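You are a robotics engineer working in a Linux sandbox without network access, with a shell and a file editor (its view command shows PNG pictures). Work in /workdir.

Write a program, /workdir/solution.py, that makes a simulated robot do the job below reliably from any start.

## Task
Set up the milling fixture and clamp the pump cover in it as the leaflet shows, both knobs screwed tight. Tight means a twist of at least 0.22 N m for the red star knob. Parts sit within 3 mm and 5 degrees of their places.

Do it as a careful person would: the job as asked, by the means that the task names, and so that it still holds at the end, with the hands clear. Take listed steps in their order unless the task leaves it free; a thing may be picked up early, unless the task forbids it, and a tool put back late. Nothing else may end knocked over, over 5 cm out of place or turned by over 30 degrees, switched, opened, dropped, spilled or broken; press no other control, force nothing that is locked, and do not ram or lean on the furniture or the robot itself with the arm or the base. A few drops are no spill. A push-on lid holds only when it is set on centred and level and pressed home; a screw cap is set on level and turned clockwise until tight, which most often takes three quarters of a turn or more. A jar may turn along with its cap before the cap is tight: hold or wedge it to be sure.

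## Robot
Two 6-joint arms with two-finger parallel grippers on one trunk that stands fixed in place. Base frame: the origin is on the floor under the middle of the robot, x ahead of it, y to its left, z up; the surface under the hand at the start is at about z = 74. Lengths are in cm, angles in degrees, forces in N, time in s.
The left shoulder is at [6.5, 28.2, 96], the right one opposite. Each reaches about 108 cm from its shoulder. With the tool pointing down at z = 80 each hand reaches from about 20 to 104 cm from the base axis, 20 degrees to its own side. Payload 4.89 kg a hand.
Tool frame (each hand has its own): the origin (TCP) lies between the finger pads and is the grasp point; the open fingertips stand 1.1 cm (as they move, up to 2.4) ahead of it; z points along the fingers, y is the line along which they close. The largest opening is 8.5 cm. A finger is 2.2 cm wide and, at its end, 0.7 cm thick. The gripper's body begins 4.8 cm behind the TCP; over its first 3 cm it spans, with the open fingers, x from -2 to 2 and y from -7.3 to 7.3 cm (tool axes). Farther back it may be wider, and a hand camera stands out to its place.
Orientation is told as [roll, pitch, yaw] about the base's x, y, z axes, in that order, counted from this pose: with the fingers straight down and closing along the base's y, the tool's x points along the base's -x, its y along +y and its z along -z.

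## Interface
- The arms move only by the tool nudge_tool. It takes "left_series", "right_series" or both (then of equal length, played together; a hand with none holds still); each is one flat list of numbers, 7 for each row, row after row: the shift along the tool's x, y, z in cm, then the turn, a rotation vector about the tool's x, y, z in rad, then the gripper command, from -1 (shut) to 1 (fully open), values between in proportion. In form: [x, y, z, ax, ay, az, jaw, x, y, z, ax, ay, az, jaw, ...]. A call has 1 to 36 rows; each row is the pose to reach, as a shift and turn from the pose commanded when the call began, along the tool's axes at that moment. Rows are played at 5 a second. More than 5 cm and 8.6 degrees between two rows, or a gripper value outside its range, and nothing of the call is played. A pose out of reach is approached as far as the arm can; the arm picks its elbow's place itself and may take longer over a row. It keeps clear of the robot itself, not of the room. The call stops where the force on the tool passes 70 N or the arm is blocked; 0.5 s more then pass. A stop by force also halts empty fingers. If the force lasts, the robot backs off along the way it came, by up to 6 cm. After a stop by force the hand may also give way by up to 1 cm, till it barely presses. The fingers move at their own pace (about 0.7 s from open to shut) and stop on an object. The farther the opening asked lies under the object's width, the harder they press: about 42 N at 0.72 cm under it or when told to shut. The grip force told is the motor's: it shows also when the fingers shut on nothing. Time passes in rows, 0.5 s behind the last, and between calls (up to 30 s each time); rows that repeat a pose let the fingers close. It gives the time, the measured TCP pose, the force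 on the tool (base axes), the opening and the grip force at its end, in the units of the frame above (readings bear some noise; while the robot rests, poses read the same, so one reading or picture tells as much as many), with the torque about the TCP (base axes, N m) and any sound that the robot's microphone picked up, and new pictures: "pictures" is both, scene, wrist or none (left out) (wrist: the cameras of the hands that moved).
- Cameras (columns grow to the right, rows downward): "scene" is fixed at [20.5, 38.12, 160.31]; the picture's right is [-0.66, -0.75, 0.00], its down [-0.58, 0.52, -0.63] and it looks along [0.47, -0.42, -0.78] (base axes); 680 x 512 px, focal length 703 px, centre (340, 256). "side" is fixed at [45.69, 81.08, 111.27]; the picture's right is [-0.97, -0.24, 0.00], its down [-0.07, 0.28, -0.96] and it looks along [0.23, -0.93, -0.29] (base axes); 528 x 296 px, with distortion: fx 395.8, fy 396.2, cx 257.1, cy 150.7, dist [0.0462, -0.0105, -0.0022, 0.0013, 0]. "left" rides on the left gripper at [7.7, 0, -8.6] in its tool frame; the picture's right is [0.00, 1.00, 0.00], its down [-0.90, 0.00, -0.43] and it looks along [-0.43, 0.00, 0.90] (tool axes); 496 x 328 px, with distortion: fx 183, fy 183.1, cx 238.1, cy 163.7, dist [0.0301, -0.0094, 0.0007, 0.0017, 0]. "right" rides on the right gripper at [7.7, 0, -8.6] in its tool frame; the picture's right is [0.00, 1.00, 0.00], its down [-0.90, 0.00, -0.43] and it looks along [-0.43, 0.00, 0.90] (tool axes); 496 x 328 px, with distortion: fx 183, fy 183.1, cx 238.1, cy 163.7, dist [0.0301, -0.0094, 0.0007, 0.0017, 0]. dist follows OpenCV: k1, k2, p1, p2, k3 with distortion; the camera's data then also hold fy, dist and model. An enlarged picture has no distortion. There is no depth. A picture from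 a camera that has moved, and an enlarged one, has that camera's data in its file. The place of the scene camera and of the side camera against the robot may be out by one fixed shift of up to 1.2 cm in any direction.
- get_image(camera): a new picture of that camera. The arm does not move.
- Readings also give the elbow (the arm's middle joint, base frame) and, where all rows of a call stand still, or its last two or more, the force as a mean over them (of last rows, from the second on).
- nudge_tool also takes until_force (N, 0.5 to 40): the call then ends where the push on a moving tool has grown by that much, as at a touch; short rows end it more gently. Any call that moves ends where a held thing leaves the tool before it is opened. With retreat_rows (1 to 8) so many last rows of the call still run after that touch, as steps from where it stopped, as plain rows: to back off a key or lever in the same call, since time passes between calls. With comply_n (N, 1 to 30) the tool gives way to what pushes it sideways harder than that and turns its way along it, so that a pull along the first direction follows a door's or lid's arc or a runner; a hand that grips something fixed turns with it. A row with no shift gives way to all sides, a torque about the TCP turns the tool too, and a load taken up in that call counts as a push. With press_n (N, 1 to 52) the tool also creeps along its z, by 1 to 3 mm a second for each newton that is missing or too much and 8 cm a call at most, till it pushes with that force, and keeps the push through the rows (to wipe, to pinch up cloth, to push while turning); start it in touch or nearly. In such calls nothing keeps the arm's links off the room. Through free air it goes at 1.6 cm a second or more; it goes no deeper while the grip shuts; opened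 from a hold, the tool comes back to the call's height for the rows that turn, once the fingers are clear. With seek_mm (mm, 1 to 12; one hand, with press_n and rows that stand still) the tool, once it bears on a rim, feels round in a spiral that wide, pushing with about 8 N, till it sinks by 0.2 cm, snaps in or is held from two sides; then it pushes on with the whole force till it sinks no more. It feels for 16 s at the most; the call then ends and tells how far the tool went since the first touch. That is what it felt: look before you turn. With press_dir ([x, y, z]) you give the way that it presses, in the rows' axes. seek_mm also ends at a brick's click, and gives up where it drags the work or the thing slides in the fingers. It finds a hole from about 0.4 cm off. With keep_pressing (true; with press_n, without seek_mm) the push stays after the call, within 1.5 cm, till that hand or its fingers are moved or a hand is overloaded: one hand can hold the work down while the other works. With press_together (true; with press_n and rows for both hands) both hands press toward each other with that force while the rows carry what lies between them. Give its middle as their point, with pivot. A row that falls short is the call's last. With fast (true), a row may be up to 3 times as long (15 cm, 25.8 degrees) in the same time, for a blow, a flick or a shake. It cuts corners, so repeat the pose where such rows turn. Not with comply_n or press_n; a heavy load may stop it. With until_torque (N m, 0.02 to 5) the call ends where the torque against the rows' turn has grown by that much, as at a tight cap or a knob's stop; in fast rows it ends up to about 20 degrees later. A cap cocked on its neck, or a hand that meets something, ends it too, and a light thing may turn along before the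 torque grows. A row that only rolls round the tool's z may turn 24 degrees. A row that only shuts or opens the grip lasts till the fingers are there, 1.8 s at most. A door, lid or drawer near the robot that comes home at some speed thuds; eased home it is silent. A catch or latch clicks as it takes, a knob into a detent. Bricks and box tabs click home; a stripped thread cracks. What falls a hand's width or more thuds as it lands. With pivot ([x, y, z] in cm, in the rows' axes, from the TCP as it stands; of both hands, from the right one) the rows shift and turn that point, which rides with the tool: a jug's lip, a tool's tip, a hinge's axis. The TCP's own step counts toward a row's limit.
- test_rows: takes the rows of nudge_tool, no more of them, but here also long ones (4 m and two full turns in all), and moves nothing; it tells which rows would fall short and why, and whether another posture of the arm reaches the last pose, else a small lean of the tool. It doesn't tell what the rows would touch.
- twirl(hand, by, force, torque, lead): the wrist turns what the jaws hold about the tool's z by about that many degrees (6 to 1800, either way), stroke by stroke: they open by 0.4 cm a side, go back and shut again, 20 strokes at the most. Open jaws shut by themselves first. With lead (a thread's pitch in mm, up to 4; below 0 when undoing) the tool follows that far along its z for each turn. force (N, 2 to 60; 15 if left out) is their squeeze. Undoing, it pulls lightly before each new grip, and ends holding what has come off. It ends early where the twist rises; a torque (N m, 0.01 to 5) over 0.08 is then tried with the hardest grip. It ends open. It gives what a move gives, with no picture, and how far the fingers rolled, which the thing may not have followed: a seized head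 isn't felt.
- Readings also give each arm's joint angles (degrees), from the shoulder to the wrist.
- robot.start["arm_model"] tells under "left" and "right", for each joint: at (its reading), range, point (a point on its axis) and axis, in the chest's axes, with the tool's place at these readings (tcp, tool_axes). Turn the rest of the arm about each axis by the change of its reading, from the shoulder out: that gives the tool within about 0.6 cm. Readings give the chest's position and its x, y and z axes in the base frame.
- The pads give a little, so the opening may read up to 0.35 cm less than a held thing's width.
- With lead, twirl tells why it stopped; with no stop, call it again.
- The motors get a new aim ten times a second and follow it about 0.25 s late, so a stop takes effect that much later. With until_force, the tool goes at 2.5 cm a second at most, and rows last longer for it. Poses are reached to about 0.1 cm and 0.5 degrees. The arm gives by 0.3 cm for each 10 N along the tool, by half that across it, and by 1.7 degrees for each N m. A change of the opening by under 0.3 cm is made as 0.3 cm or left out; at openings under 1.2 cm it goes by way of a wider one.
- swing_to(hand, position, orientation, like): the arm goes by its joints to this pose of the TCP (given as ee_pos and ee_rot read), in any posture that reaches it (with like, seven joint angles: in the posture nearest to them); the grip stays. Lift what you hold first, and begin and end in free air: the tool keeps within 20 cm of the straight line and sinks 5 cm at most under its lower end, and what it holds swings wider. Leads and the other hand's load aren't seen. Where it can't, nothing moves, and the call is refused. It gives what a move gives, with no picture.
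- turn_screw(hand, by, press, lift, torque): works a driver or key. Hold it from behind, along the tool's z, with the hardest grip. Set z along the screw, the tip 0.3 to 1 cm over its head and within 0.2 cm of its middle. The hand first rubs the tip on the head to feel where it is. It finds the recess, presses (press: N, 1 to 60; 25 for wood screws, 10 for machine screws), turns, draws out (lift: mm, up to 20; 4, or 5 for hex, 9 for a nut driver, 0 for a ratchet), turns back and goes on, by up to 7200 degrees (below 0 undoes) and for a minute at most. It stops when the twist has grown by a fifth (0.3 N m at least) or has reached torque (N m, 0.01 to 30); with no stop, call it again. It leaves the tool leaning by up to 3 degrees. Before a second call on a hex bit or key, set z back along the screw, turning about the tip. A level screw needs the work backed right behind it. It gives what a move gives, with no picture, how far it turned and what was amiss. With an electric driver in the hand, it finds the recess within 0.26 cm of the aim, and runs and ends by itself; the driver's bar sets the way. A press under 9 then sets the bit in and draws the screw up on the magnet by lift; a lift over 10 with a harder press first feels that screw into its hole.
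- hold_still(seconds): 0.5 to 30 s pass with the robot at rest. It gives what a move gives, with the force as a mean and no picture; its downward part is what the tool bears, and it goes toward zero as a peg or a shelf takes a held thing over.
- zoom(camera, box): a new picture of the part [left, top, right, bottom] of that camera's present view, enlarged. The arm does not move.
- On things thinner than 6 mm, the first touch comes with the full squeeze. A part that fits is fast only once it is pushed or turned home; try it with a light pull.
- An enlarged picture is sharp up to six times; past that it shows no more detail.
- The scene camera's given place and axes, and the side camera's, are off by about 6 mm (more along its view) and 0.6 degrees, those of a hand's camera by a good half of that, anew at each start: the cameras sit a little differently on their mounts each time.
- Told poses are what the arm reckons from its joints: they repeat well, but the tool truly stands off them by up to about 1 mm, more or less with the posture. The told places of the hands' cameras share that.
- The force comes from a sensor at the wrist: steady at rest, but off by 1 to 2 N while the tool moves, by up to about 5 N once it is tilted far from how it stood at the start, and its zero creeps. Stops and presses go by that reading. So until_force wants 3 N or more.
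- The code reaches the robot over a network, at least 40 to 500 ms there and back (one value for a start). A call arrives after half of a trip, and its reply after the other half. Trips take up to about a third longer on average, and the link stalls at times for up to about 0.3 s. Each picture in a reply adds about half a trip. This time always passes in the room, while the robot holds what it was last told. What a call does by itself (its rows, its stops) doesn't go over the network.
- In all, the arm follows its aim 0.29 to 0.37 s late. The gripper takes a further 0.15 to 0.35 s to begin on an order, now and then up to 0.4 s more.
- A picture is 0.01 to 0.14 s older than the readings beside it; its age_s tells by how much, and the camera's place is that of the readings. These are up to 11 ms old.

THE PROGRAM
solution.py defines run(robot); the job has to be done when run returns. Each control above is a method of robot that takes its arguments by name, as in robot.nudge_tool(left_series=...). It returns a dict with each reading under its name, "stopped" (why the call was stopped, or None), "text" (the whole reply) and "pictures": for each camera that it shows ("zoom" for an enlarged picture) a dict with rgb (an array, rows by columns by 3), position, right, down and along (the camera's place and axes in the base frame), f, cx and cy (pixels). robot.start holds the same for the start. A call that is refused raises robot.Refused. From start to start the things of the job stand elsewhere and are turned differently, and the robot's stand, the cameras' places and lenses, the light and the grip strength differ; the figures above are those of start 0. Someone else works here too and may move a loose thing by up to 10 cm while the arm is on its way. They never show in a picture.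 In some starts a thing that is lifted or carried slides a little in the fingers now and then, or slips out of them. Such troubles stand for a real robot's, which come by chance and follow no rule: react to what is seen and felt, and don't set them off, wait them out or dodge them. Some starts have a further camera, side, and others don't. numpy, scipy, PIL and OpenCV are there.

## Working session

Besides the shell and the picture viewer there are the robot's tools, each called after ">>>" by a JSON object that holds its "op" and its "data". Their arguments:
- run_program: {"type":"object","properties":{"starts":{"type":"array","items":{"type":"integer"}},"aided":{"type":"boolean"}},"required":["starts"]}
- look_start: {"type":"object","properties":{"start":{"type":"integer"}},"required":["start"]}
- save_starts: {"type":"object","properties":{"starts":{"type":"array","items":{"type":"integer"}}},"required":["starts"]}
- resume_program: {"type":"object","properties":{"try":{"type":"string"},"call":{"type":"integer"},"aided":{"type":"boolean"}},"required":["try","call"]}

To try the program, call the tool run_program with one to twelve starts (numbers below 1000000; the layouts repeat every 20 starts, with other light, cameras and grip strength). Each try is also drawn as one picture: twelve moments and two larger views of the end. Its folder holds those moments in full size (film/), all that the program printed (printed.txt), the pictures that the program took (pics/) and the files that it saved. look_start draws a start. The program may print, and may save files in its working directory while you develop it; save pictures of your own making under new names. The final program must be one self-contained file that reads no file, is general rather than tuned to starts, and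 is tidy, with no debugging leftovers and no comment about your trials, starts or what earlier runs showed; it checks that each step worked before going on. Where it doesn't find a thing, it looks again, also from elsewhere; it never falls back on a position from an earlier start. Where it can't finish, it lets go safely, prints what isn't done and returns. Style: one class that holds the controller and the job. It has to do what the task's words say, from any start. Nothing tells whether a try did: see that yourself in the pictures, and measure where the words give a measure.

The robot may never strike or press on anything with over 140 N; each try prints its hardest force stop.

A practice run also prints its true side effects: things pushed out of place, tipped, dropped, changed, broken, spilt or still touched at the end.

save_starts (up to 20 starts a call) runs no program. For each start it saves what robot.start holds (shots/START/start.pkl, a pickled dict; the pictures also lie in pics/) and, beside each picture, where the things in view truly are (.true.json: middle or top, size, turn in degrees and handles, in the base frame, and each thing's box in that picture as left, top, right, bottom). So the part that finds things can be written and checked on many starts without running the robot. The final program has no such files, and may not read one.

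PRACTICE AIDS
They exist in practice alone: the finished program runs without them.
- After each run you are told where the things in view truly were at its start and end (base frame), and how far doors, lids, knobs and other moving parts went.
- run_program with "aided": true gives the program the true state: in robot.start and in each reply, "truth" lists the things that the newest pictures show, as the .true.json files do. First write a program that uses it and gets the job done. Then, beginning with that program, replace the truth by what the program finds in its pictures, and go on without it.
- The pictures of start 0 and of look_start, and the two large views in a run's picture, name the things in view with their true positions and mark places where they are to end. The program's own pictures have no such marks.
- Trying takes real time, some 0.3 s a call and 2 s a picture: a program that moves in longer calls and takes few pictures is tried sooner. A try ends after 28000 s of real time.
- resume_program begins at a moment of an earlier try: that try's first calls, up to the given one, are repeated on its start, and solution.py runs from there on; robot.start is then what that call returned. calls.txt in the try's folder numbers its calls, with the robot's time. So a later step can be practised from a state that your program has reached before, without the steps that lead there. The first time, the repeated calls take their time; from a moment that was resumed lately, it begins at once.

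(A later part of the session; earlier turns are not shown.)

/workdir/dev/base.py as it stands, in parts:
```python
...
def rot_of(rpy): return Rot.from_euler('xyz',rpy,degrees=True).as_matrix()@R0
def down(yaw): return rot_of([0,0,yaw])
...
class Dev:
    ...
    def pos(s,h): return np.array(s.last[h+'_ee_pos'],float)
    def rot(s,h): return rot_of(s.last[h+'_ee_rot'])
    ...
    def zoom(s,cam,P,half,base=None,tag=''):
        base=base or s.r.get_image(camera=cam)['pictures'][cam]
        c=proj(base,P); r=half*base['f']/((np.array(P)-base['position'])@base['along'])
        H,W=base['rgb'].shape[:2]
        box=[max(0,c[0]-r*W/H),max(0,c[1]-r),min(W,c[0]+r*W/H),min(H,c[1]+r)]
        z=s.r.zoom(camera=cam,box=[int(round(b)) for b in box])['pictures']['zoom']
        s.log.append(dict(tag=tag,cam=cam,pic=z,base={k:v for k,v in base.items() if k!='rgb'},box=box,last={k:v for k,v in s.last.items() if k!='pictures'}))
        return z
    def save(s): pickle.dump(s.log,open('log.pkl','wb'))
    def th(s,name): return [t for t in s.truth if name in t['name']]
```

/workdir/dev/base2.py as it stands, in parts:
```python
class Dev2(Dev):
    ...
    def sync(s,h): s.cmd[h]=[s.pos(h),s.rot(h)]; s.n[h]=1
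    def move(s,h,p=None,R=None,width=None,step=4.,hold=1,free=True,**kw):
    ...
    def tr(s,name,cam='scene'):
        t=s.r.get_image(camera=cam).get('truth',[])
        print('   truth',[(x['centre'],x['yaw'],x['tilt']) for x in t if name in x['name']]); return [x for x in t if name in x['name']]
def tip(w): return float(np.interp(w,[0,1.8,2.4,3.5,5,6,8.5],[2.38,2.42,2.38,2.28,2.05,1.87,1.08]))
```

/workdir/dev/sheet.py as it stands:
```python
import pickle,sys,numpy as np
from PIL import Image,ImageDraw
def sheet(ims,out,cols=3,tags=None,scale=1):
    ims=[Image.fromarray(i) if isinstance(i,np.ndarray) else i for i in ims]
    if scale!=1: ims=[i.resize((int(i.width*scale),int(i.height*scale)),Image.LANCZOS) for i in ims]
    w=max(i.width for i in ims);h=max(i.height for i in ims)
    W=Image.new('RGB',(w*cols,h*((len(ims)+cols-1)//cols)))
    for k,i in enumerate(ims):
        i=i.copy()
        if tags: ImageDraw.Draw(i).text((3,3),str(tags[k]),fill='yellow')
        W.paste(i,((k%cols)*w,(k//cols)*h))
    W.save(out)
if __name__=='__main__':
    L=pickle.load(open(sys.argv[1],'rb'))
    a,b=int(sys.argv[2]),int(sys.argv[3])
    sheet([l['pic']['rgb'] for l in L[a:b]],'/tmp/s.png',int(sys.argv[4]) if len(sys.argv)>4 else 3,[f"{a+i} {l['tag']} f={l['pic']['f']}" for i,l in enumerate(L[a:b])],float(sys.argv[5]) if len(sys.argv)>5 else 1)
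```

```bash
cd /workdir; cat > dev/e6.py <<'EOF'
def run(robot):
    d=Dev2(robot)
    h='right'; d.jaw[h]=-1
    def show(tag):
        l=d.last
        print(tag,'t',l['t'],l[h+'_ee_pos'],l[h+'_ee_rot'],'F',l[h+'_wrist_force'],'T',l[h+'_ft_torque'],'w',l[h+'_gripper_width'],l[h+'_finger_force'],l[h+'_joint angles'][-1],(l['stopped'] or '')[:150])
    def roll(deg,dz=0,step=24,**kw):
        n=math.ceil(abs(deg)/step)
        d.last=robot.nudge_tool(right_series=[float(v) for k in range(1,n+1) for v in (0,0,dz*k/n,0,0,np.radians(deg)*k/n,d.jaw[h])],**kw)
    def jaw(w):
        d.jaw[h]=max(-1,w/4.25-1); d.last=robot.nudge_tool(right_series=[0,0,0,0,0,0,d.jaw[h]])
    d.move(h,[72.52,13.6,88]); d.move(h,[72.52,-3.6,88],down(0)); roll(-144); d.sync(h); show('above')
    d.move(h,[72.52,-3.6,85.8],step=.15,until_force=5,free=False,hold=0); show('touch')
    for k in range(10):
        roll(288,.1,until_torque=.12); show('turn')
        if d.last['stopped']: break
        jaw(4.6); roll(-288); show(' back'); jaw(3.1); show(' shut')
        if k in(0,3): d.tr('knob',h)
    d.tr('knob',h)
    jaw(0); show('hard')
    for k in range(30):
        roll(4); show('step')
        if abs(d.last[h+'_ft_torque'][2])>1.5: break
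    d.tr('knob',h)
    print(d.last['text'][-300:])
EOF
cat dev/base.py dev/base2.py dev/e6.py > solution.py
```

```text
(no output)
```

>>> {"op": "resume_program", "data": {"try": "006_start0", "call": 203, "aided": true}}

```text
start 0: the program ran to its end; ended at 402 s after 68 calls; force stops 0; side effects: fx knob0 is still touched; picture: runs/008_start0/film.png
truly, at the start (base frame, cm): rest pad middle [85.4, 23.2, 75.5], turned -165.0 degrees; heel post middle [63.5, 23.3, 76.3], turned 59.0 degrees; rest pad middle [79.3, 28.3, 75.5], turned -32.0 degrees; heel post middle [90.7, 26.5, 76.3], turned -26.0 degrees; large locating pin middle [87.2, 16.5, 76.3], turned 163.0 degrees; small locating pin middle [58.5, 23.7, 76.3], turned -96.0 degrees; aluminium pump cover middle [55.7, 11.9, 74.8], turned -177.0 degrees; strap clamp middle [56.2, -32.3, 74.6], turned 151.0 degrees; thick washer middle [73.5, -38.7, 74.4], turned 5.0 degrees; strap clamp middle [57.0, -9.4, 74.6], turned -165.0 degrees; thick washer middle [58.0, 5.1, 74.4], turned 26.0 degrees; red star knob middle [81.8, -19.0, 75.1], turned 77.0 degrees; red star knob middle [72.4, -15.0, 75.1], turned -71.0 degrees; white pin stand middle [71.5, 33.0, 75.0], turned -90.0 degrees
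truly, at the end (base frame, cm): heel post middle [72.5, 16.8, 78.3], turned -31.0 degrees; rest pad middle [72.5, 10.4, 77.5], turned 57.0 degrees; heel post middle [72.5, -6.8, 78.3], turned 64.0 degrees; large locating pin middle [71.7, 7.0, 78.3], turned -106.0 degrees; small locating pin middle [73.4, 2.8, 78.3], turned -7.0 degrees; aluminium pump cover middle [72.5, 5.0, 79.8], turned -90.0 degrees; strap clamp middle [72.5, 13.9, 81.2], turned 90.0 degrees; thick washer middle [74.5, -44.4, 74.4], turned 6.0 degrees; strap clamp middle [72.5, -3.9, 81.2], turned -89.0 degrees; thick washer middle [72.5, -3.6, 82.2], turned 116.0 degrees; red star knob middle [72.5, -3.6, 83.7], turned 131.0 degrees; red star knob middle [72.4, -15.0, 75.1], turned -71.0 degrees; leaflet middle [101.2, -2.4, 87.3], turned -92.0 degrees; white pin stand middle [71.5, 33.0, 75.0], turned -90.0 degrees
5.77] [-0.1, 0.0, -66.6] F [0.9, -1.0, -0.2] T [0.11, 0.08, 0.73] w 3.32 41.1 86.5 
step t 386.0 [72.48, -3.58, 85.77] [-0.1, 0.1, -70.4] F [0.8, -0.5, -0.9] T [0.11, 0.05, 0.78] w 3.37 40.6 90.4 
step t 386.9 [72.48, -3.57, 85.77] [-0.1, 0.1, -74.1] F [-0.9, -1.2, 0.2] T [0.01, -0.1, 0.83] w 3.37 40.6 94.0 
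step t 387.9 [72.49, -3.57, 85.77] [-0.1, 0.1, -78.0] F [0.8, -0.7, -0.8] T [0.02, 0.01, 0.93] w 3.37 40.8 98.0 
step t 388.8 [72.49, -3.57, 85.77] [-0.1, 0.1, -82.1] F [0.4, -1.4, -0.9] T [0.12, -0.06, 0.9] w 3.37 40.8 102.0 
step t 389.7 [72.49, -3.56, 85.77] [-0.1, 0.1, -86.0] F [0.1, -0.8, -0.5] T [0.12, 0.14, 0.89] w 3.37 41.5 106.0 
step t 390.6 [72.49, -3.6, 85.76] [0.0, 0.2, -90.3] F [0.9, 0.2, -1.6] T [-0.01, 0.02, 0.72] w 3.43 42.2 110.2 
step t 391.5 [72.49, -3.58, 85.76] [0.0, 0.1, -94.6] F [-0.1, -0.2, -0.2] T [0.02, -0.06, 0.64] w 3.48 41.6 114.5 
step t 392.4 [72.5, -3.58, 85.75] [0.0, 0.1, -98.6] F [0.3, -0.8, -0.5] T [0.13, -0.02, 0.57] w 3.48 41.6 118.5 
step t 393.3 [72.5, -3.57, 85.75] [0.0, 0.2, -102.8] F [1.0, -0.9, -0.3] T [0.11, 0.1, 0.44] w 3.48 42.4 122.8 
step t 394.2 [72.51, -3.57, 85.75] [0.0, 0.2, -107.1] F [1.2, -0.4, -0.3] T [0.11, 0.06, 0.35] w 3.48 41.7 127.0 
step t 395.3 [72.49, -3.62, 85.75] [0.0, 0.1, -111.4] F [-0.3, -1.7, -1.4] T [0.01, -0.12, 0.19] w 3.43 41.9 131.3 
step t 396.2 [72.49, -3.61, 85.75] [0.1, 0.2, -115.4] F [1.0, -0.3, -0.4] T [0.08, 0.13, 0.05] w 3.41 41.6 135.3 
step t 397.1 [72.5, -3.6, 85.76] [0.1, 0.2, -118.7] F [0.4, -0.9, 0.2] T [0.1, 0.01, 0.5] w 3.32 40.5 138.7 
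step t 398.0 [72.5, -3.59, 85.76] [0.1, 0.2, -122.0] F [0.8, -0.4, -0.6] T [0.04, 0.03, 0.89] w 3.37 40.4 142.0 
step t 398.9 [72.51, -3.59, 85.75] [0.1, 0.2, -126.1] F [0.9, -0.2, 0.0] T [0.0, 0.02, 0.79] w 3.41 41.7 146.1 
step t 399.8 [72.51, -3.59, 85.74] [0.1, 0.2, -130.4] F [0.4, -0.3, -0.8] T [0.07, 0.02, 0.68] w 3.43 41.7 150.3 
step t 400.7 [72.51, -3.58, 85.74] [0.1, 0.2, -134.8] F [-0.6, -0.6, -0.5] T [0.0, -0.19, 0.62] w 3.48 41.6 154.8 
step t 401.6 [72.47, -3.61, 85.74] [0.1, 0.3, -138.8] F [1.7, 1.9, -0.9] T [-0.05, 0.01, 0.47] w 3.48 41.6 158.8 
   truth [([72.5, -3.6, 83.7], 131.0, 0), ([72.4, -15.0, 75.1], -71.0, 0)]
3.48
right_finger_force: 41.6
right_joint angles: [20.0, 44.6, 0.0, 70.1, 115.1, 90.0, 158.8]
right_elbow: [33.81, -31.19, 126.31]
right joints allow a turn about the tool's z of: [10.0, -330.0]
chest position: [0.0, -0.0, 95.99]
chest axes: [[1.0, 0.0, -0.0001], [0.0, 1.0, 0.0], [0.0001, 0.0, 1.0]]
```

```bash
cd /workdir; cat runs/008*/printed.txt | head -42| cut -c1-280
```

```text
above t 298.4 [72.47, -3.59, 87.99] [0.1, -0.2, 143.8] F [-0.2, 0.3, -1.2] T [-0.04, -0.03, 0.0] w 3.32 41.9 -123.9 
touch t 301.3 [72.48, -3.6, 86.55] [0.1, -0.3, 144.2] F [-2.0, 2.1, -0.1] T [-0.04, 0.06, 0.01] w 3.32 41.8 -124.3 stopped in row 12 (right hand): the force on the tool changed by as much as was asked; the commanded pose now lies on the row's line, as far along as 
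turn t 304.4 [72.5, -3.6, 86.43] [0.1, -0.2, -143.9] F [-4.2, -1.2, -0.1] T [0.09, -0.01, 0.04] w 3.32 41.6 163.9 
 back t 309.3 [72.56, -3.62, 86.47] [0.2, -0.2, 144.3] F [-0.5, -0.2, -0.4] T [0.02, -0.07, 0.0] w 4.64 0.2 -124.4 
 shut t 311.4 [72.55, -3.63, 86.47] [0.2, -0.2, 144.3] F [-0.2, -0.1, -0.5] T [0.02, -0.03, -0.01] w 3.32 19.6 -124.4 
   truth [([72.5, -3.6, 84.4], -72.0, 0), ([72.4, -15.0, 75.1], -71.0, 0)]
turn t 314.9 [72.55, -3.56, 86.37] [0.0, 0.1, -144.2] F [-2.6, 2.0, -0.4] T [0.0, 0.0, 0.03] w 3.32 19.5 164.1 
 back t 319.3 [72.57, -3.59, 86.37] [0.0, -0.2, 144.3] F [-0.4, -0.6, -1.0] T [0.1, -0.05, 0.0] w 4.55 0.1 -124.4 
 shut t 320.8 [72.55, -3.63, 86.36] [0.1, -0.2, 144.2] F [-0.5, -0.8, -0.9] T [0.1, -0.06, 0.0] w 3.32 20.2 -124.3 
turn t 324.7 [72.54, -3.56, 86.26] [-0.1, -0.1, -144.1] F [-3.1, 1.6, -0.7] T [0.02, -0.06, 0.04] w 3.32 20.4 164.0 
 back t 329.1 [72.55, -3.56, 86.22] [0.0, -0.1, 144.3] F [-0.2, -0.1, -0.9] T [0.02, -0.03, 0.01] w 4.55 0.1 -124.4 
 shut t 330.6 [72.54, -3.62, 86.23] [0.1, 0.0, 144.2] F [-0.9, -0.2, 0.0] T [0.01, -0.13, -0.01] w 3.32 20.1 -124.3 
turn t 335.1 [72.53, -3.6, 86.13] [-0.2, 0.1, -144.1] F [-3.4, 1.0, -0.8] T [0.06, -0.05, 0.04] w 3.32 20.4 164.0 
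 back t 339.8 [72.57, -3.62, 86.15] [0.2, 0.0, 144.2] F [0.0, -0.8, -0.6] T [0.12, -0.01, -0.01] w 4.55 0.0 -124.3 
 shut t 341.1 [72.55, -3.65, 86.15] [0.3, 0.0, 144.1] F [0.0, -0.7, -0.5] T [0.07, -0.02, 0.0] w 3.32 20.5 -124.2 
   truth [([72.5, -3.6, 84.1], 144.0, 0), ([72.4, -15.0, 75.1], -71.0, 0)]
turn t 344.7 [72.55, -3.56, 86.05] [-0.1, 0.0, -144.1] F [-3.6, 1.3, -1.1] T [0.07, -0.03, 0.03] w 3.32 20.1 164.0 
 back t 349.1 [72.59, -3.59, 86.04] [0.3, -0.1, 144.3] F [-0.1, 0.3, -1.5] T [-0.05, -0.01, 0.0] w 4.55 0.1 -124.3 
 shut t 350.5 [72.55, -3.63, 86.05] [0.2, -0.1, 144.1] F [-0.8, -0.8, -1.1] T [0.03, -0.03, 0.0] w 3.32 20.0 -124.2 
turn t 354.8 [72.56, -3.57, 85.97] [-0.1, 0.1, -144.1] F [-3.5, 1.5, 0.0] T [0.04, -0.1, 0.04] w 3.32 20.5 164.1 
 back t 359.2 [72.57, -3.61, 85.93] [0.3, -0.1, 144.2] F [0.2, -0.2, -0.3] T [0.03, 0.01, 0.0] w 4.55 0.0 -124.2 
 shut t 360.7 [72.55, -3.64, 85.94] [-0.1, 0.0, 144.1] F [0.7, 0.2, -0.3] T [-0.04, 0.07, -0.01] w 3.32 19.7 -124.2 
turn t 364.2 [72.54, -3.55, 85.85] [-0.2, 0.1, -143.9] F [-2.7, 1.5, -0.8] T [0.04, -0.06, 0.04] w 3.32 20.2 163.8 
 back t 368.8 [72.55, -3.55, 85.83] [0.1, -0.1, 144.1] F [-0.3, -0.6, -0.5] T [0.08, -0.06, 0.01] w 4.55 0.1 -124.2 
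 shut t 370.3 [72.54, -3.62, 85.83] [0.2, -0.1, 144.1] F [-0.1, -0.8, -0.4] T [0.1, -0.02, 0.01] w 3.32 20.8 -124.2 
turn t 372.7 [72.46, -3.61, 85.79] [0.0, 0.1, -20.1] F [-1.0, -0.7, 0.5] T [0.1, 0.1, -0.17] w 3.32 20.9 40.0 stopped in row 8 (right hand): the torque grew by the amount asked; the commanded pose is now the measured one
   truth [([72.5, -3.6, 83.7], -164.0, 0), ([72.4, -15.0, 75.1], -71.0, 0)]
hard t 374.1 [72.46, -3.61, 85.79] [0.0, 0.1, -19.7] F [-0.5, -3.4, 0.7] T [0.39, 0.1, -0.03] w 3.32 41.0 39.6 
step t 375.0 [72.46, -3.61, 85.79] [0.1, 0.1, -23.2] F [1.0, -0.3, -1.0] T [-0.1, -0.14, 0.24] w 3.32 40.4 43.1 
step t 375.9 [72.46, -3.6, 85.79] [0.1, 0.1, -27.1] F [0.1, 1.1, -0.3] T [0.12, 0.05, 0.2] w 3.32 40.0 47.1 
step t 376.9 [72.46, -3.6, 85.78] [0.1, 0.1, -31.2] F [-0.1, 0.5, -0.6] T [-0.13, -0.15, 0.29] w 3.32 40.3 51.1 
step t 377.8 [72.46, -3.6, 85.78] [0.0, 0.0, -35.0] F [0.5, -1.1, 0.3] T [-0.04, 0.09, 0.3] w 3.32 40.2 55.0 
step t 378.7 [72.47, -3.59, 85.78] [0.0, 0.1, -38.9] F [0.1, 0.5, -0.7] T [0.15, 0.01, 0.36] w 3.32 40.0 58.9 
step t 379.6 [72.47, -3.59, 85.78] [0.0, 0.1, -43.0] F [-0.2, 0.7, -0.3] T [0.06, -0.09, 0.43] w 3.32 40.5 63.0 
step t 380.6 [72.47, -3.59, 85.78] [0.0, 0.1, -47.0] F [1.2, 0.3, -0.6] T [-0.11, -0.1, 0.46] w 3.32 40.4 67.0 
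step t 381.4 [72.47, -3.59, 85.78] [0.0, 0.1, -50.8] F [1.0, 0.5, -1.3] T [0.04, 0.07, 0.52] w 3.32 40.3 70.8 
step t 382.4 [72.47, -3.59, 85.78] [0.0, 0.1, -54.6] F [-0.3, -0.3, -0.1] T [0.01, 0.01, 0.54] w 3.32 40.5 74.6 
step t 383.3 [72.48, -3.58, 85.78] [0.0, 0.1, -58.5] F [0.3, -1.4, -0.6] T [-0.03, 0.13, 0.61] w 3.32 40.1 78.5 
step t 384.2 [72.48, -3.58, 85.78] [0.0, 0.0, -62.3] F [0.6, -0.5, -0.4] T [-0.06, 0.09, 0.66] w 3.32 40.7 82.3 
step t 385.1 [72.48, -3.58, 85.77] [-0.1, 0.0, -66.6] F [0.9, -1.0, -0.2] T [0.11, 0.08, 0.73] w 3.32 41.1 86.5 
step t 386.0 [72.48, -3.58, 85.77] [-0.1, 0.1, -70.4] F [0.8, -0.5, -0.9] T [0.11, 0.05, 0.78] w 3.37 40.6 90.4 
step t 386.9 [72.48, -3.57, 85.77] [-0.1, 0.1, -74.1] F [-0.9, -1.2, 0.2] T [0.01, -0.1, 0.83] w 3.37 40.6 94.0 
```

```bash
cd /workdir; cat > dev/e7.py <<'EOF'
def run(robot):
    d=Dev2(robot)
    P0=robot.start['pictures']
    mount={}
    for h in('left','right'):
        R=d.rot(h); p=P0[h]
        mount[h]=(R.T@(p['position']-d.pos(h)),R.T@np.stack([p['right'],p['down'],p['along']],1))
    def shot(h,tag,P=None,k=2.,box=None):
        if box is None:
            R=d.rot(h); c=d.pos(h)+R@mount[h][0]; M=R@mount[h][1]; q=M.T@(np.array(P)-c)
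            u,v=183*q[0]/q[2]+238,183*q[1]/q[2]+164; w,hh=248/k,164/k
            u=np.clip(u,w,496-w); v=np.clip(v,hh,328-hh); box=[u-w,v-hh,u+w,v+hh]
        r=robot.zoom(camera=h,box=[int(round(b)) for b in box])
        d.log.append(dict(tag=tag,cam=h,pic=r['pictures']['zoom'],truth=r.get('truth'),last={k:v for k,v in d.last.items() if k not in('pictures','text')}))
        return r.get('truth') or []
    st=d.th('stand')[0]['centre']; C=np.array([round(st[0])+.5,st[1]-28,77.2])
    d.move('right',[58,-26,108]); d.move('left',[58,22,108],hold=2)
    for h in('left','right'): shot(h,'over',box=[0,0,496,328])
    for h,s in(('left',1),('right',-1)):
        for dx,y in((-9,38),(12,38),(12,14),(-9,14)):
            d.move(h,[C[0]+dx,s*y,104],down(0),hold=2); shot(h,'survey',box=[100,0,376,182])
        for k,(off,rpy) in enumerate((((-3,0,13),(0,0,0)),((0,0,12),(0,0,90)),((0,0,12),(0,0,-90)),((0,0,13),(0,25,0)),((-6,0,12),(0,-20,0)))):
            if k==2: d.move(h,C+off,down(0))
            d.move(h,C+off,rot_of(rpy),hold=2); shot(h,'cal',C+(0,0,0) if k not in(1,2) else C+(0,-3*(1 if k==1 else -1),0),1.8)
        d.move(h,[C[0]-9,s*42,104],down(0))
    for h,s in(('left',1),('right',-1)):
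        T=[t for t in d.truth if t['centre'][1]*s>0 and t['name']!='leaflet']
        for t in T:
            c=np.array(t['centre']); yaw=float(np.random.uniform(-90,90)) if c[0]<C[0]+8 else 0
            if np.hypot(c[0]-6,c[1]-42*s)>90: continue
            d.move(h,[c[0],c[1],92],down(0),width=max(t['size'][:2])+1.6 if t['size'][0]<4 else 4 if 'strap' in t['name'] else 6.6,hold=2)
            shot(h,'hover '+t['name'],c,2.5)
            if 'stand' in t['name']: continue
            d.move(h,[c[0],c[1],max(t['foot_top_z'][1]+3.4,81.5) if abs(c[0]-C[0])>9 or abs(c[1]-C[1])>17 else 86],down(yaw),hold=2)
            shot(h,'close '+t['name'],c,5 if t['size'][0]<4 else 3.3 if 'strap' in t['name'] else 2.2)
            d.move(h,[c[0],c[1],92],hold=0)
        d.move(h,[C[0]-9,s*42,104],down(0))
    d.save()
EOF
cat dev/base.py dev/base2.py dev/e7.py > solution.py
```

```text
(no output)
```

>>> {"op": "run_program", "data": {"starts": [3,7,9,10,12,16], "aided": true}}

```text
start 3: the program ran to its end; ended at 169 s after 113 calls; force stops 0; side effects: none; picture: runs/009_start3/film.png
truly, at the start (base frame, cm): rest pad middle [41.8, 8.3, 75.5], turned 167.0 degrees; heel post middle [69.0, 11.0, 74.9], turned -50.0 degrees; rest pad middle [71.3, 17.9, 75.5], turned 93.0 degrees; heel post middle [42.7, -1.8, 76.3], turned 160.0 degrees; large locating pin middle [69.7, 43.2, 76.3], turned -158.0 degrees; small locating pin middle [37.9, 3.7, 76.3], turned 144.0 degrees; aluminium pump cover middle [47.0, -24.4, 74.8], turned 151.0 degrees; strap clamp middle [61.1, -32.2, 74.6], turned -114.0 degrees; thick washer middle [71.1, -5.8, 74.4], turned -73.0 degrees; strap clamp middle [51.2, -41.5, 74.6], turned 93.0 degrees; thick washer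 middle [76.6, -38.2, 74.4], turned -180.0 degrees; red star knob middle [36.3, -25.8, 75.1], turned 19.0 degrees; red star knob middle [57.4, -41.7, 75.1], turned 77.0 degrees; white pin stand middle [56.5, 28.0, 75.0], turned -90.0 degrees; leaflet middle [88.7, 4.8, 87.3], turned -83.0 degrees
truly, at the end (base frame, cm): rest pad middle [41.8, 8.3, 75.5], turned 167.0 degrees; heel post middle [69.0, 11.0, 74.9], turned -50.0 degrees; rest pad middle [71.3, 17.9, 75.5], turned 93.0 degrees; heel post middle [42.7, -1.8, 76.3], turned 160.0 degrees; large locating pin middle [69.7, 43.2, 76.3], turned -158.0 degrees; small locating pin middle [37.9, 3.7, 76.3], turned 144.0 degrees; aluminium pump cover middle [47.0, -24.4, 74.8], turned 151.0 degrees; strap clamp middle [61.1, -32.2, 74.6], turned -114.0 degrees; thick washer middle [71.1, -5.8, 74.4], turned -73.0 degrees; strap clamp middle [51.2, -41.5, 74.6], turned 93.0 degrees; thick washer middle [76.6, -38.2, 74.4], turned -180.0 degrees; red star knob middle [36.3, -25.8, 75.1], turned 19.0 degrees; red star knob middle [57.4, -41.7, 75.1], turned 77.0 degrees; white pin stand middle [56.5, 28.0, 75.0], turned -90.0 degrees

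start 7: the program ran to its end; ended at 174 s after 113 calls; force stops 0; side effects: none; picture: runs/009_start7/film.png
truly, at the start (base frame, cm): rest pad middle [62.6, 34.7, 75.5], turned 160.0 degrees; heel post middle [44.7, 8.5, 76.3], turned -126.0 degrees; rest pad middle [76.1, 11.7, 75.5], turned -97.0 degrees; heel post middle [55.5, 11.3, 76.3], turned 176.0 degrees; large locating pin middle [63.1, 8.1, 75.2], turned -4.0 degrees; small locating pin middle [50.2, 32.0, 76.3], turned 175.0 degrees; aluminium pump cover middle [45.8, -3.7, 74.8], turned 134.0 degrees; strap clamp middle [74.1, -31.0, 74.6], turned 164.0 degrees; thick washer middle [46.7, -26.9, 74.4], turned -72.0 degrees; strap clamp middle [72.5, -40.2, 74.6], turned -21.0 degrees; thick washer middle [45.7, -40.4, 74.4], turned 23.0 degrees; red star knob middle [58.2, -33.7, 75.1], turned -24.0 degrees; red star knob middle [65.0, -41.4, 75.1], turned -89.0 degrees; white pin stand middle [61.5, 18.0, 75.0], turned -90.0 degrees
truly, at the end (base frame, cm): rest pad middle [62.6, 34.7, 75.5], turned 160.0 degrees; heel post middle [44.7, 8.5, 76.3], turned -126.0 degrees; rest pad middle [76.1, 11.7, 75.5], turned -97.0 degrees; heel post middle [55.5, 11.3, 76.3], turned 176.0 degrees; large locating pin middle [63.1, 8.1, 75.2], turned -4.0 degrees; small locating pin middle [50.2, 32.0, 76.3], turned 175.0 degrees; aluminium pump cover middle [45.8, -3.7, 74.8], turned 134.0 degrees; strap clamp middle [74.1, -31.0, 74.6], turned 164.0 degrees; thick washer middle [46.7, -26.9, 74.4], turned -72.0 degrees; strap clamp middle [72.5, -40.2, 74.6], turned -21.0 degrees; thick washer middle [45.7, -40.4, 74.4], turned 23.0 degrees; red star knob middle [58.2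, -33.7, 75.1], turned -24.0 degrees; red star knob middle [65.0, -41.4, 75.1], turned -89.0 degrees; white pin stand middle [61.5, 18.0, 75.0], turned -90.0 degrees

start 9: the program ran to its end; ended at 160 s after 113 calls; force stops 0; side effects: none; picture: runs/009_start9/film.png
truly, at the start (base frame, cm): rest pad middle [41.1, 14.6, 75.5], turned -133.0 degrees; heel post middle [40.0, 7.8, 76.3], turned -67.0 degrees; rest pad middle [61.4, 24.4, 75.5], turned -165.0 degrees; heel post middle [51.4, 41.3, 76.3], turned 170.0 degrees; large locating pin middle [60.6, -7.0, 76.3], turned -95.0 degrees; small locating pin middle [69.5, 5.2, 76.3], turned -176.0 degrees; aluminium pump cover middle [36.0, -5.2, 74.8], turned 128.0 degrees; strap clamp middle [61.6, -29.5, 74.6], turned -168.0 degrees; thick washer middle [47.8, -39.3, 74.4], turned 110.0 degrees; strap clamp middle [42.2, -29.3, 74.6], turned 169.0 degrees; thick washer middle [30.0, -16.0, 74.4], turned 24.0 degrees; red star knob middle [36.3, -20.7, 75.1], turned 136.0 degrees; red star knob middle [37.9, -34.8, 75.1], turned 4.0 degrees; white pin stand middle [49.5, 25.8, 75.0], turned -86.0 degrees; leaflet middle [83.4, -1.8, 87.3], turned -95.0 degrees
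truly, at the end (base frame, cm): rest pad middle [41.1, 14.6, 75.5], turned -133.0 degrees; heel post middle [40.0, 7.8, 76.3], turned -67.0 degrees; rest pad middle [61.4, 24.4, 75.5], turned -165.0 degrees; heel post middle [51.4, 41.3, 76.3], turned 170.0 degrees; large locating pin middle [60.6, -7.0, 76.3], turned -95.0 degrees; small locating pin middle [69.5, 5.2, 76.3], turned -176.0 degrees; aluminium pump cover middle [36.0, -5.2, 74.8], turned 128.0 degrees; strap clamp middle [61.6, -29.5, 74.6], turned -168.0 degrees; thick washer middle [47.8, -39.3, 74.4], turned 110.0 degrees; strap clamp middle [42.2, -29.3, 74.6], turned 169.0 degrees; thick washer middle [30.0, -16.0, 74.4], turned 24.0 degrees; red star knob middle [36.3, -20.7, 75.1], turned 136.0 degrees; red star knob middle [37.9, -34.8, 75.1], turned 4.0 degrees; white pin stand middle [49.5, 25.8, 75.0], turned -86.0 degrees

start 10: the program ran to its end; ended at 172 s after 113 calls; force stops 0; side effects: none; picture: runs/009_start10/film.png
truly, at the start (base frame, cm): rest pad middle [53.8, 30.0, 75.5], turned -167.0 degrees; heel post middle [67.7, 19.9, 76.3], turned -134.0 degrees; rest pad middle [45.4, 7.4, 75.5], turned 12.0 degrees; heel post middle [50.0, 9.9, 76.3], turned -174.0 degrees; large locating pin middle [56.5, 32.6, 76.3], turned 114.0 degrees; small locating pin middle [53.8, -4.4, 76.3], turned -102.0 degrees; aluminium pump cover middle [45.9, -22.1, 74.8], turned -120.0 degrees; strap clamp middle [68.1, -33.4, 74.6], turned -39.0 degrees; thick washer middle [48.7, -6.5, 74.4], turned -170.0 degrees; strap clamp middle [80.9, -38.0, 74.6], turned -68.0 degrees; thick washer middle [53.0, -46.3, 74.4], turned -27.0 degrees; red star knob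 middle [68.6, -20.7, 75.1], turned 37.0 degrees; red star knob middle [62.1, -45.4, 75.1], turned -136.0 degrees; leaflet middle [89.4, 7.0, 87.3], turned -94.0 degrees; white pin stand middle [66.4, 31.1, 75.0], turned -85.0 degrees
truly, at the end (base frame, cm): rest pad middle [53.8, 30.0, 75.5], turned -167.0 degrees; heel post middle [67.7, 19.9, 76.3], turned -134.0 degrees; rest pad middle [45.4, 7.4, 75.5], turned 12.0 degrees; heel post middle [50.0, 9.9, 76.3], turned -174.0 degrees; large locating pin middle [56.5, 32.6, 76.3], turned 114.0 degrees; small locating pin middle [53.8, -4.4, 76.3], turned -102.0 degrees; aluminium pump cover middle [45.9, -22.1, 74.8], turned -120.0 degrees; strap clamp middle [68.1, -33.4, 74.6], turned -39.0 degrees; thick washer middle [48.7, -6.5, 74.4], turned -170.0 degrees; strap clamp middle [80.9, -38.0, 74.6], turned -68.0 degrees; thick washer middle [53.0, -46.3, 74.4], turned -27.0 degrees; red star knob middle [68.6, -20.7, 75.1], turned 37.0 degrees; red star knob middle [62.1, -45.4, 75.1], turned -136.0 degrees; white pin stand middle [66.4, 31.1, 75.0], turned -85.0 degrees

start 12: the program ran to its end; ended at 211 s after 113 calls; force stops 0; side effects: none; picture: runs/009_start12/film.png
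truly, at the start (base frame, cm): rest pad middle [72.1, 16.7, 75.5], turned -160.0 degrees; heel post middle [45.9, 23.3, 76.3], turned -18.0 degrees; rest pad middle [45.9, 3.0, 75.5], turned -69.0 degrees; heel post middle [75.8, -8.9, 76.3], turned -59.0 degrees; large locating pin middle [41.0, 1.0, 76.3], turned 46.0 degrees; small locating pin middle [56.1, 34.1, 76.3], turned 35.0 degrees; aluminium pump cover middle [47.5, -14.2, 74.8], turned 56.0 degrees; strap clamp middle [64.6, -41.0, 74.6], turned -55.0 degrees; thick washer middle [43.0, -38.1, 74.4], turned -64.0 degrees; strap clamp middle [66.6, -27.8, 74.6], turned 8.0 degrees; thick washer middle [38.9, -23.6, 74.4], turned -98.0 degrees; red star knob middle [71.1, -46.0, 75.1], turned 85.0 degrees; red star knob middle [75.2, -18.4, 75.1], turned 127.0 degrees; white pin stand middle [61.5, 23.0, 75.0], turned -90.0 degrees; leaflet middle [93.0, -5.3, 87.3], turned -95.0 degrees
truly, at the end (base frame, cm): rest pad middle [72.1, 16.7, 75.5], turned -160.0 degrees; heel post middle [45.9, 23.3, 76.3], turned -18.0 degrees; rest pad middle [45.9, 3.0, 75.5], turned -69.0 degrees; heel post middle [75.8, -8.9, 76.3], turned -59.0 degrees; large locating pin middle [41.0, 1.0, 76.3], turned 46.0 degrees; small locating pin middle [56.1, 34.1, 76.3], turned 35.0 degrees; aluminium pump cover middle [47.5, -14.2, 74.8], turned 56.0 degrees; strap clamp middle [64.6, -41.0, 74.6], turned -55.0 degrees; thick washer middle [43.0, -38.1, 74.4], turned -64.0 degrees; strap clamp middle [66.6, -27.8, 74.6], turned 8.0 degrees; thick washer middle [38.9, -23.6, 74.4], turned -98.0 degrees; red star knob middle [71.1, -46.0, 75.1], turned 85.0 degrees; red star knob middle [75.2, -18.4, 75.1], turned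 127.0 degrees; white pin stand middle [61.5, 23.0, 75.0], turned -90.0 degrees

start 16: the program ran to its end; ended at 165 s after 113 calls; force stops 0; side effects: none; picture: runs/009_start16/film.png
truly, at the start (base frame, cm): rest pad middle [36.3, 10.3, 75.5], turned -135.0 degrees; heel post middle [64.6, 1.7, 76.3], turned 158.0 degrees; rest pad middle [73.7, 14.8, 75.5], turned -76.0 degrees; heel post middle [63.6, 8.5, 76.3], turned 144.0 degrees; large locating pin middle [65.0, 21.3, 76.3], turned 62.0 degrees; small locating pin middle [60.1, 29.4, 76.3], turned 21.0 degrees; aluminium pump cover middle [36.9, -23.3, 74.8], turned 15.0 degrees; strap clamp middle [50.4, -33.4, 74.6], turned 152.0 degrees; thick washer middle [40.2, -42.5, 74.4], turned -124.0 degrees; strap clamp middle [69.7, -42.7, 74.6], turned 166.0 degrees; thick washer middle [59.8, -44.5, 74.4], turned -71.0 degrees; red star knob middle [46.2, -39.8, 75.1], turned -11.0 degrees; red star knob middle [40.5, -7.5, 75.1], turned -14.0 degrees; white pin stand middle [51.5, 18.0, 75.0], turned -90.0 degrees; leaflet middle [85.7, -12.1, 87.3], turned -70.0 degrees
truly, at the end (base frame, cm): rest pad middle [36.3, 10.3, 75.5], turned -135.0 degrees; heel post middle [64.6, 1.7, 76.3], turned 158.0 degrees; rest pad middle [73.7, 14.8, 75.5], turned -76.0 degrees; heel post middle [63.6, 8.5, 76.3], turned 144.0 degrees; large locating pin middle [65.0, 21.3, 76.3], turned 62.0 degrees; small locating pin middle [60.1, 29.4, 76.3], turned 21.0 degrees; aluminium pump cover middle [36.9, -23.3, 74.8], turned 15.0 degrees; strap clamp middle [50.4, -33.4, 74.6], turned 152.0 degrees; thick washer middle [40.2, -42.5, 74.4], turned -124.0 degrees; strap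 clamp middle [69.7, -42.7, 74.6], turned 166.0 degrees; thick washer middle [59.8, -44.5, 74.4], turned -71.0 degrees; red star knob middle [46.2, -39.8, 75.1], turned -11.0 degrees; red star knob middle [40.5, -7.5, 75.1], turned -14.0 degrees; white pin stand middle [51.5, 18.0, 75.0], turned -90.0 degrees
```

```bash
cd /workdir; ls runs
```

```text
002_start0
003_start0
004_start0
005_start0
006_start0
007_start0
008_start0
009_start10
009_start12
009_start16
009_start3
009_start7
009_start9
```

```bash
cd /workdir; cat > /tmp/v.py <<'EOF'
import sys,pickle,numpy as np
sys.path.insert(0,'dev')
from sheet import sheet
ims=[];tags=[]
L=pickle.load(open('runs/009_start10/log.pkl','rb'))
for l in L:
    if l['tag'] in('over','survey'): ims.append(l['pic']['rgb']); tags.append(l['tag']+l['cam'])
L=pickle.load(open('runs/009_start16/log.pkl','rb'))
for l in L[:7]:
    if l['tag'] in('over','survey'): ims.append(l['pic']['rgb']); tags.append(l['tag']+l['cam'])
sheet(ims,'/tmp/s1.png',4,tags,.85)
ims=[];tags=[]
for s in(3,7,9,10):
    L=pickle.load(open(f'runs/009_start{s}/log.pkl','rb'))
    for l in L:
        if l['tag'].startswith(('hover','close')):
            p=l['last'][l['cam']+'_ee_pos']
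            t=min(l['truth'],key=lambda t:np.hypot(t['centre'][0]-p[0],t['centre'][1]-p[1]))
            if t['tilt'] or (s==10 and 'heel' in t['name']): ims.append(l['pic']['rgb']); tags.append(f"{s} {l['tag']} {t['tilt']}")
sheet(ims,'/tmp/s2.png',4,tags,.85)
EOF
python3 /tmp/v.py
```

```text
(no output)
```

View /tmp/s1.png

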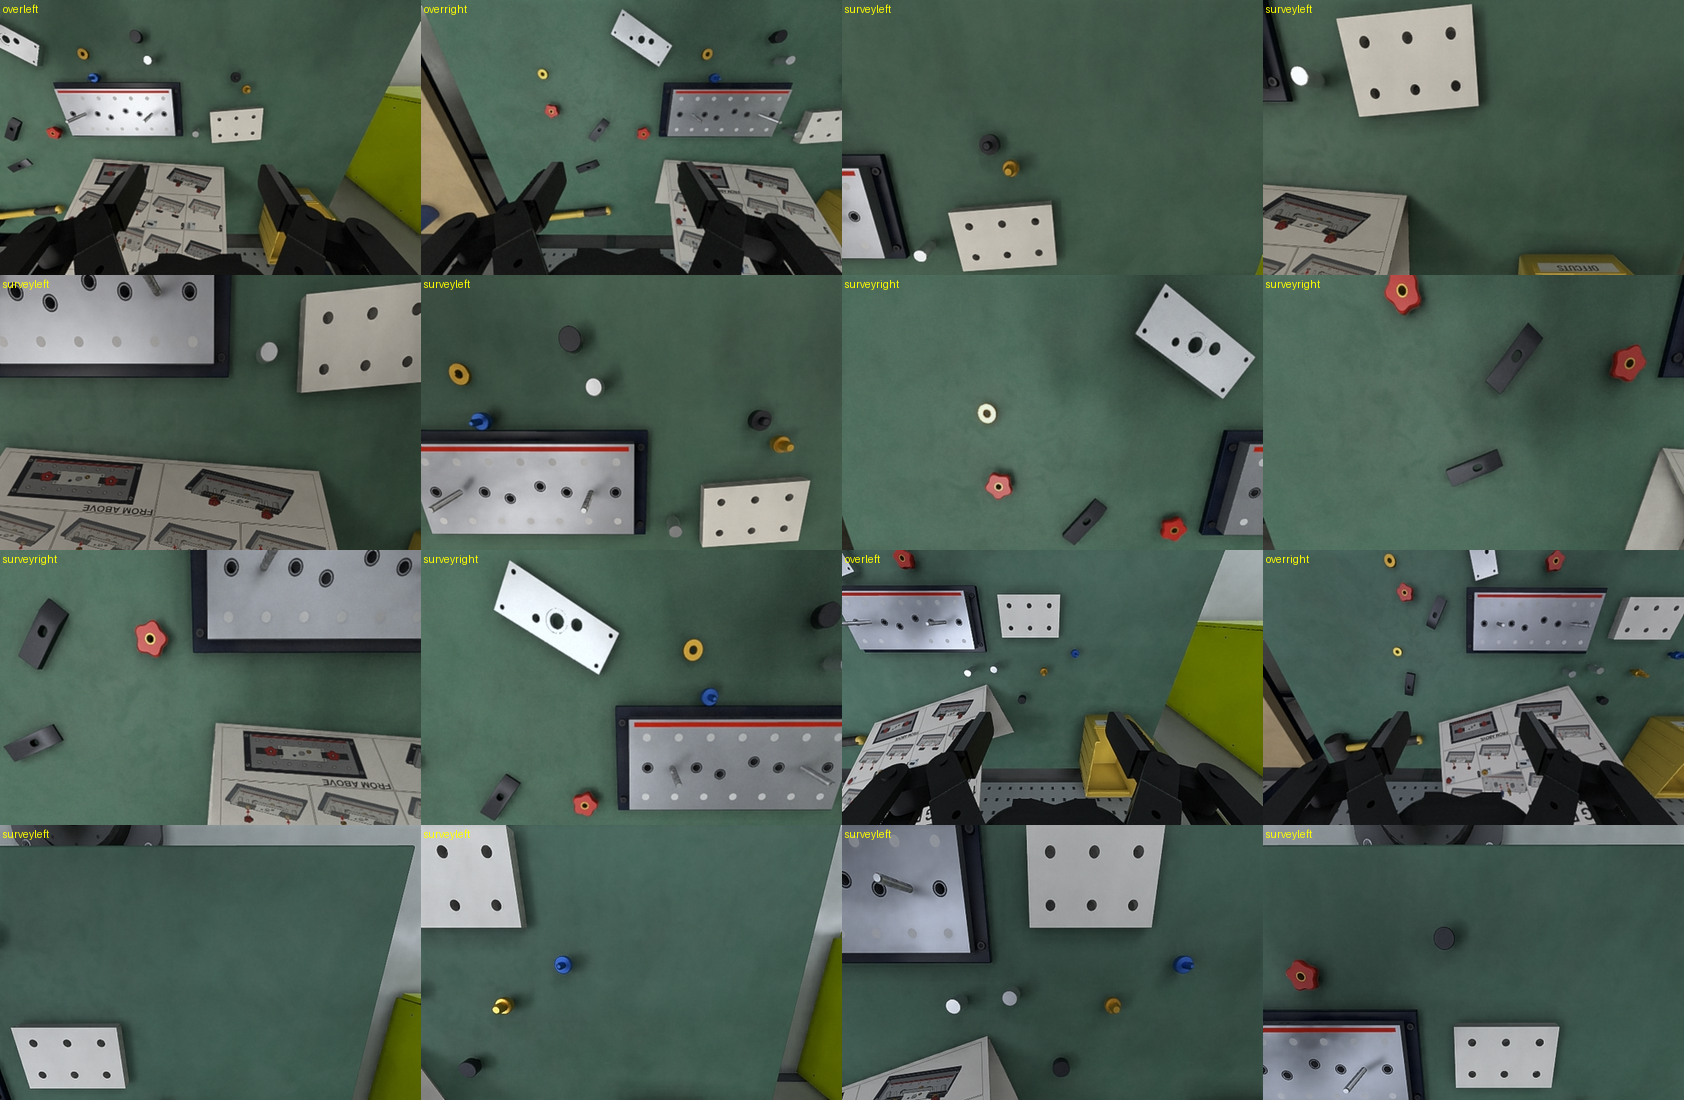

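View /tmp/s2.png

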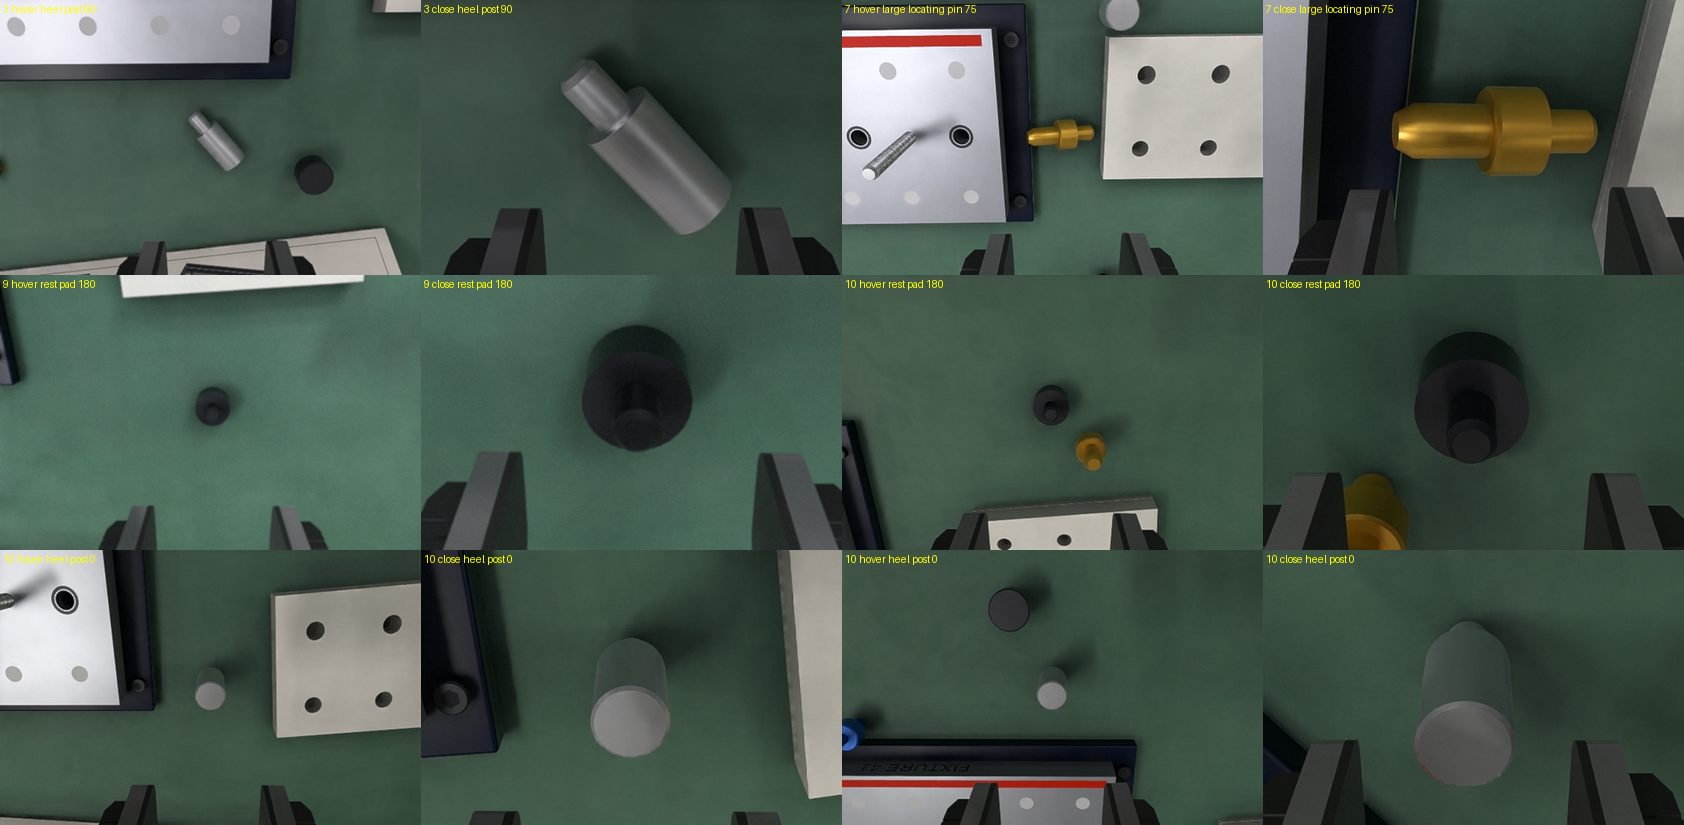

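```bash
cd /workdir; cat > dev/e8.py <<'EOF'
def run(robot):
    d=Dev2(robot)
    P0=robot.start['pictures']
    mount={}
    for h in('left','right'):
        R=d.rot(h); p=P0[h]
        mount[h]=(R.T@(p['position']-d.pos(h)),R.T@np.stack([p['right'],p['down'],p['along']],1))
    def shot(h,tag,P=None,k=2.,box=None,**extra):
        if box is None:
            R=d.rot(h); c=d.pos(h)+R@mount[h][0]; M=R@mount[h][1]; q=M.T@(np.array(P)-c)
            u,v=183*q[0]/q[2]+238,183*q[1]/q[2]+164; w,hh=248/k,164/k
            u=np.clip(u,w,496-w); v=np.clip(v,hh,328-hh); box=[u-w,v-hh,u+w,v+hh]
        r=robot.zoom(camera=h,box=[int(round(b)) for b in box])
        d.log.append(dict(tag=tag,cam=h,pic=r['pictures']['zoom'],truth=r.get('truth'),last={k:v for k,v in d.last.items() if k not in('pictures','text')},**extra))
        return r.get('truth') or []
    st=d.th('stand')[0]['centre']; C=np.array([round(st[0])+.5,st[1]-28,77.2])
    d.move('right',[C[0]-9,-42,104]); d.move('left',[C[0]-9,42,104])
    G={'rest':(2.4,1.5,4),'heel':(1.8,2.2,3.4),'larg':(2,1.5,3.8),'smal':(2,1.5,3.8),'alum':(5,.25,1.7),'stra':(2.4,.2,2.2),'thic':(2.3,.15,4.5),'red ':(3.3,.9,3.5)}
    ev=open('events.txt','w')
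    for h,s in(('left',1),('right',-1)):
        for k,(off,rpy) in enumerate((((-3,0,13),(0,0,0)),((0,0,12),(0,0,90)),((0,0,12),(0,0,-90)),((0,0,13),(0,25,0)),((-6,0,12),(0,-20,0)))):
            if k==2: d.move(h,C+off,down(0))
            d.move(h,C+off,rot_of(rpy),hold=2,width=8.5); shot(h,'cal',C+(0,0,0) if k not in(1,2) else C+(0,-3*(1 if k==1 else -1),0),1.8)
        d.move(h,C+[0,0,14],down(0))
        T=[t for t in d.truth if t['centre'][1]*s>0 and t['name'][:4] in G and not t['tilt']]
        for t in T:
            c=np.array(t['centre']); w,gz,k=G[t['name'][:4]]; nm=t['name']
            yaw=0
            if w==5 or 'strap' in nm: yaw=(t['yaw']+90)%180-90
            elif 'knob' in nm: yaw=(t['yaw']+18)%36-18
            elif abs(c[0]-C[0])<9: yaw=90
            def near(T):
                T=[x for x in T if x['name']==nm]
                return min(T,key=lambda x:np.linalg.norm(np.array(x['centre'])-d.pos(h))) if T else None
            d.move(h,[c[0],c[1],90],down(yaw),width=w+1.4)
            z=74+gz+tip(w)
            d.move(h,[c[0],c[1],z],step=2); d.move(h,width=0,hold=0)
            if d.last[h+'_gripper_width']<w-.3:
                print('MISSED',nm,t['centre'],d.last['t'],near(shot(h,'missed',box=[0,0,496,328])),file=ev); d.move(h,[c[0],c[1],90],width=w+1.4); continue
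            rel0=d.rot(h).T@(c-d.pos(h)); ok=True
            for tag,P,y in(('lift',[c[0],c[1],90],yaw),('plate',C+[0,0,12.5],90 if yaw>0 else -90),('back',[c[0],c[1],90],yaw)):
                d.move(h,P,down(y),step=4,hold=2)
                if d.last['stopped'] or d.last[h+'_gripper_width']<w-.3:
                    print('LOST',nm,tag,d.last['t'],d.last['stopped'],d.pos(h),d.last[h+'_gripper_width'],[x for x in d.last['text'].split('\n') if not x.startswith(('left','right','chest'))],file=ev)
                    d.sync(h); d.last=robot.hold_still(seconds=2)
                    print('   ',t['centre'],near(shot(h,'lost',box=[0,0,496,328])),file=ev); ok=False; break
                if tag!='back':
                    x=near(shot(h,'held '+nm,d.pos(h)-[0,0,z-c[2]],k,rel0=rel0))
                    if x:
                        rel=d.rot(h).T@(np.array(x['centre'])-d.pos(h))
                        if np.abs(rel-rel0).max()>.17 or x['tilt']>1: print('SLID',nm,tag,d.last['t'],(rel-rel0).round(2),x['tilt'],d.last[h+'_gripper_width'],file=ev)
            if ok:
                d.move(h,[c[0],c[1],z+1.2],step=3); d.move(h,[c[0],c[1],z-.2],step=.2,until_force=4,hold=0,free=False)
                if abs(d.pos(h)[2]-z)>.15: print('  down',nm,d.pos(h)[2]-z,file=ev)
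                d.move(h,width=w+1.4,hold=1)
            d.move(h,[*d.pos(h)[:2],90],width=w+1.4,hold=0)
        d.move(h,[C[0]-9,s*42,104],down(0))
    ev.close()
    d.save()
EOF
cat dev/base.py dev/base2.py dev/e8.py > solution.py
```

```text
(no output)
```

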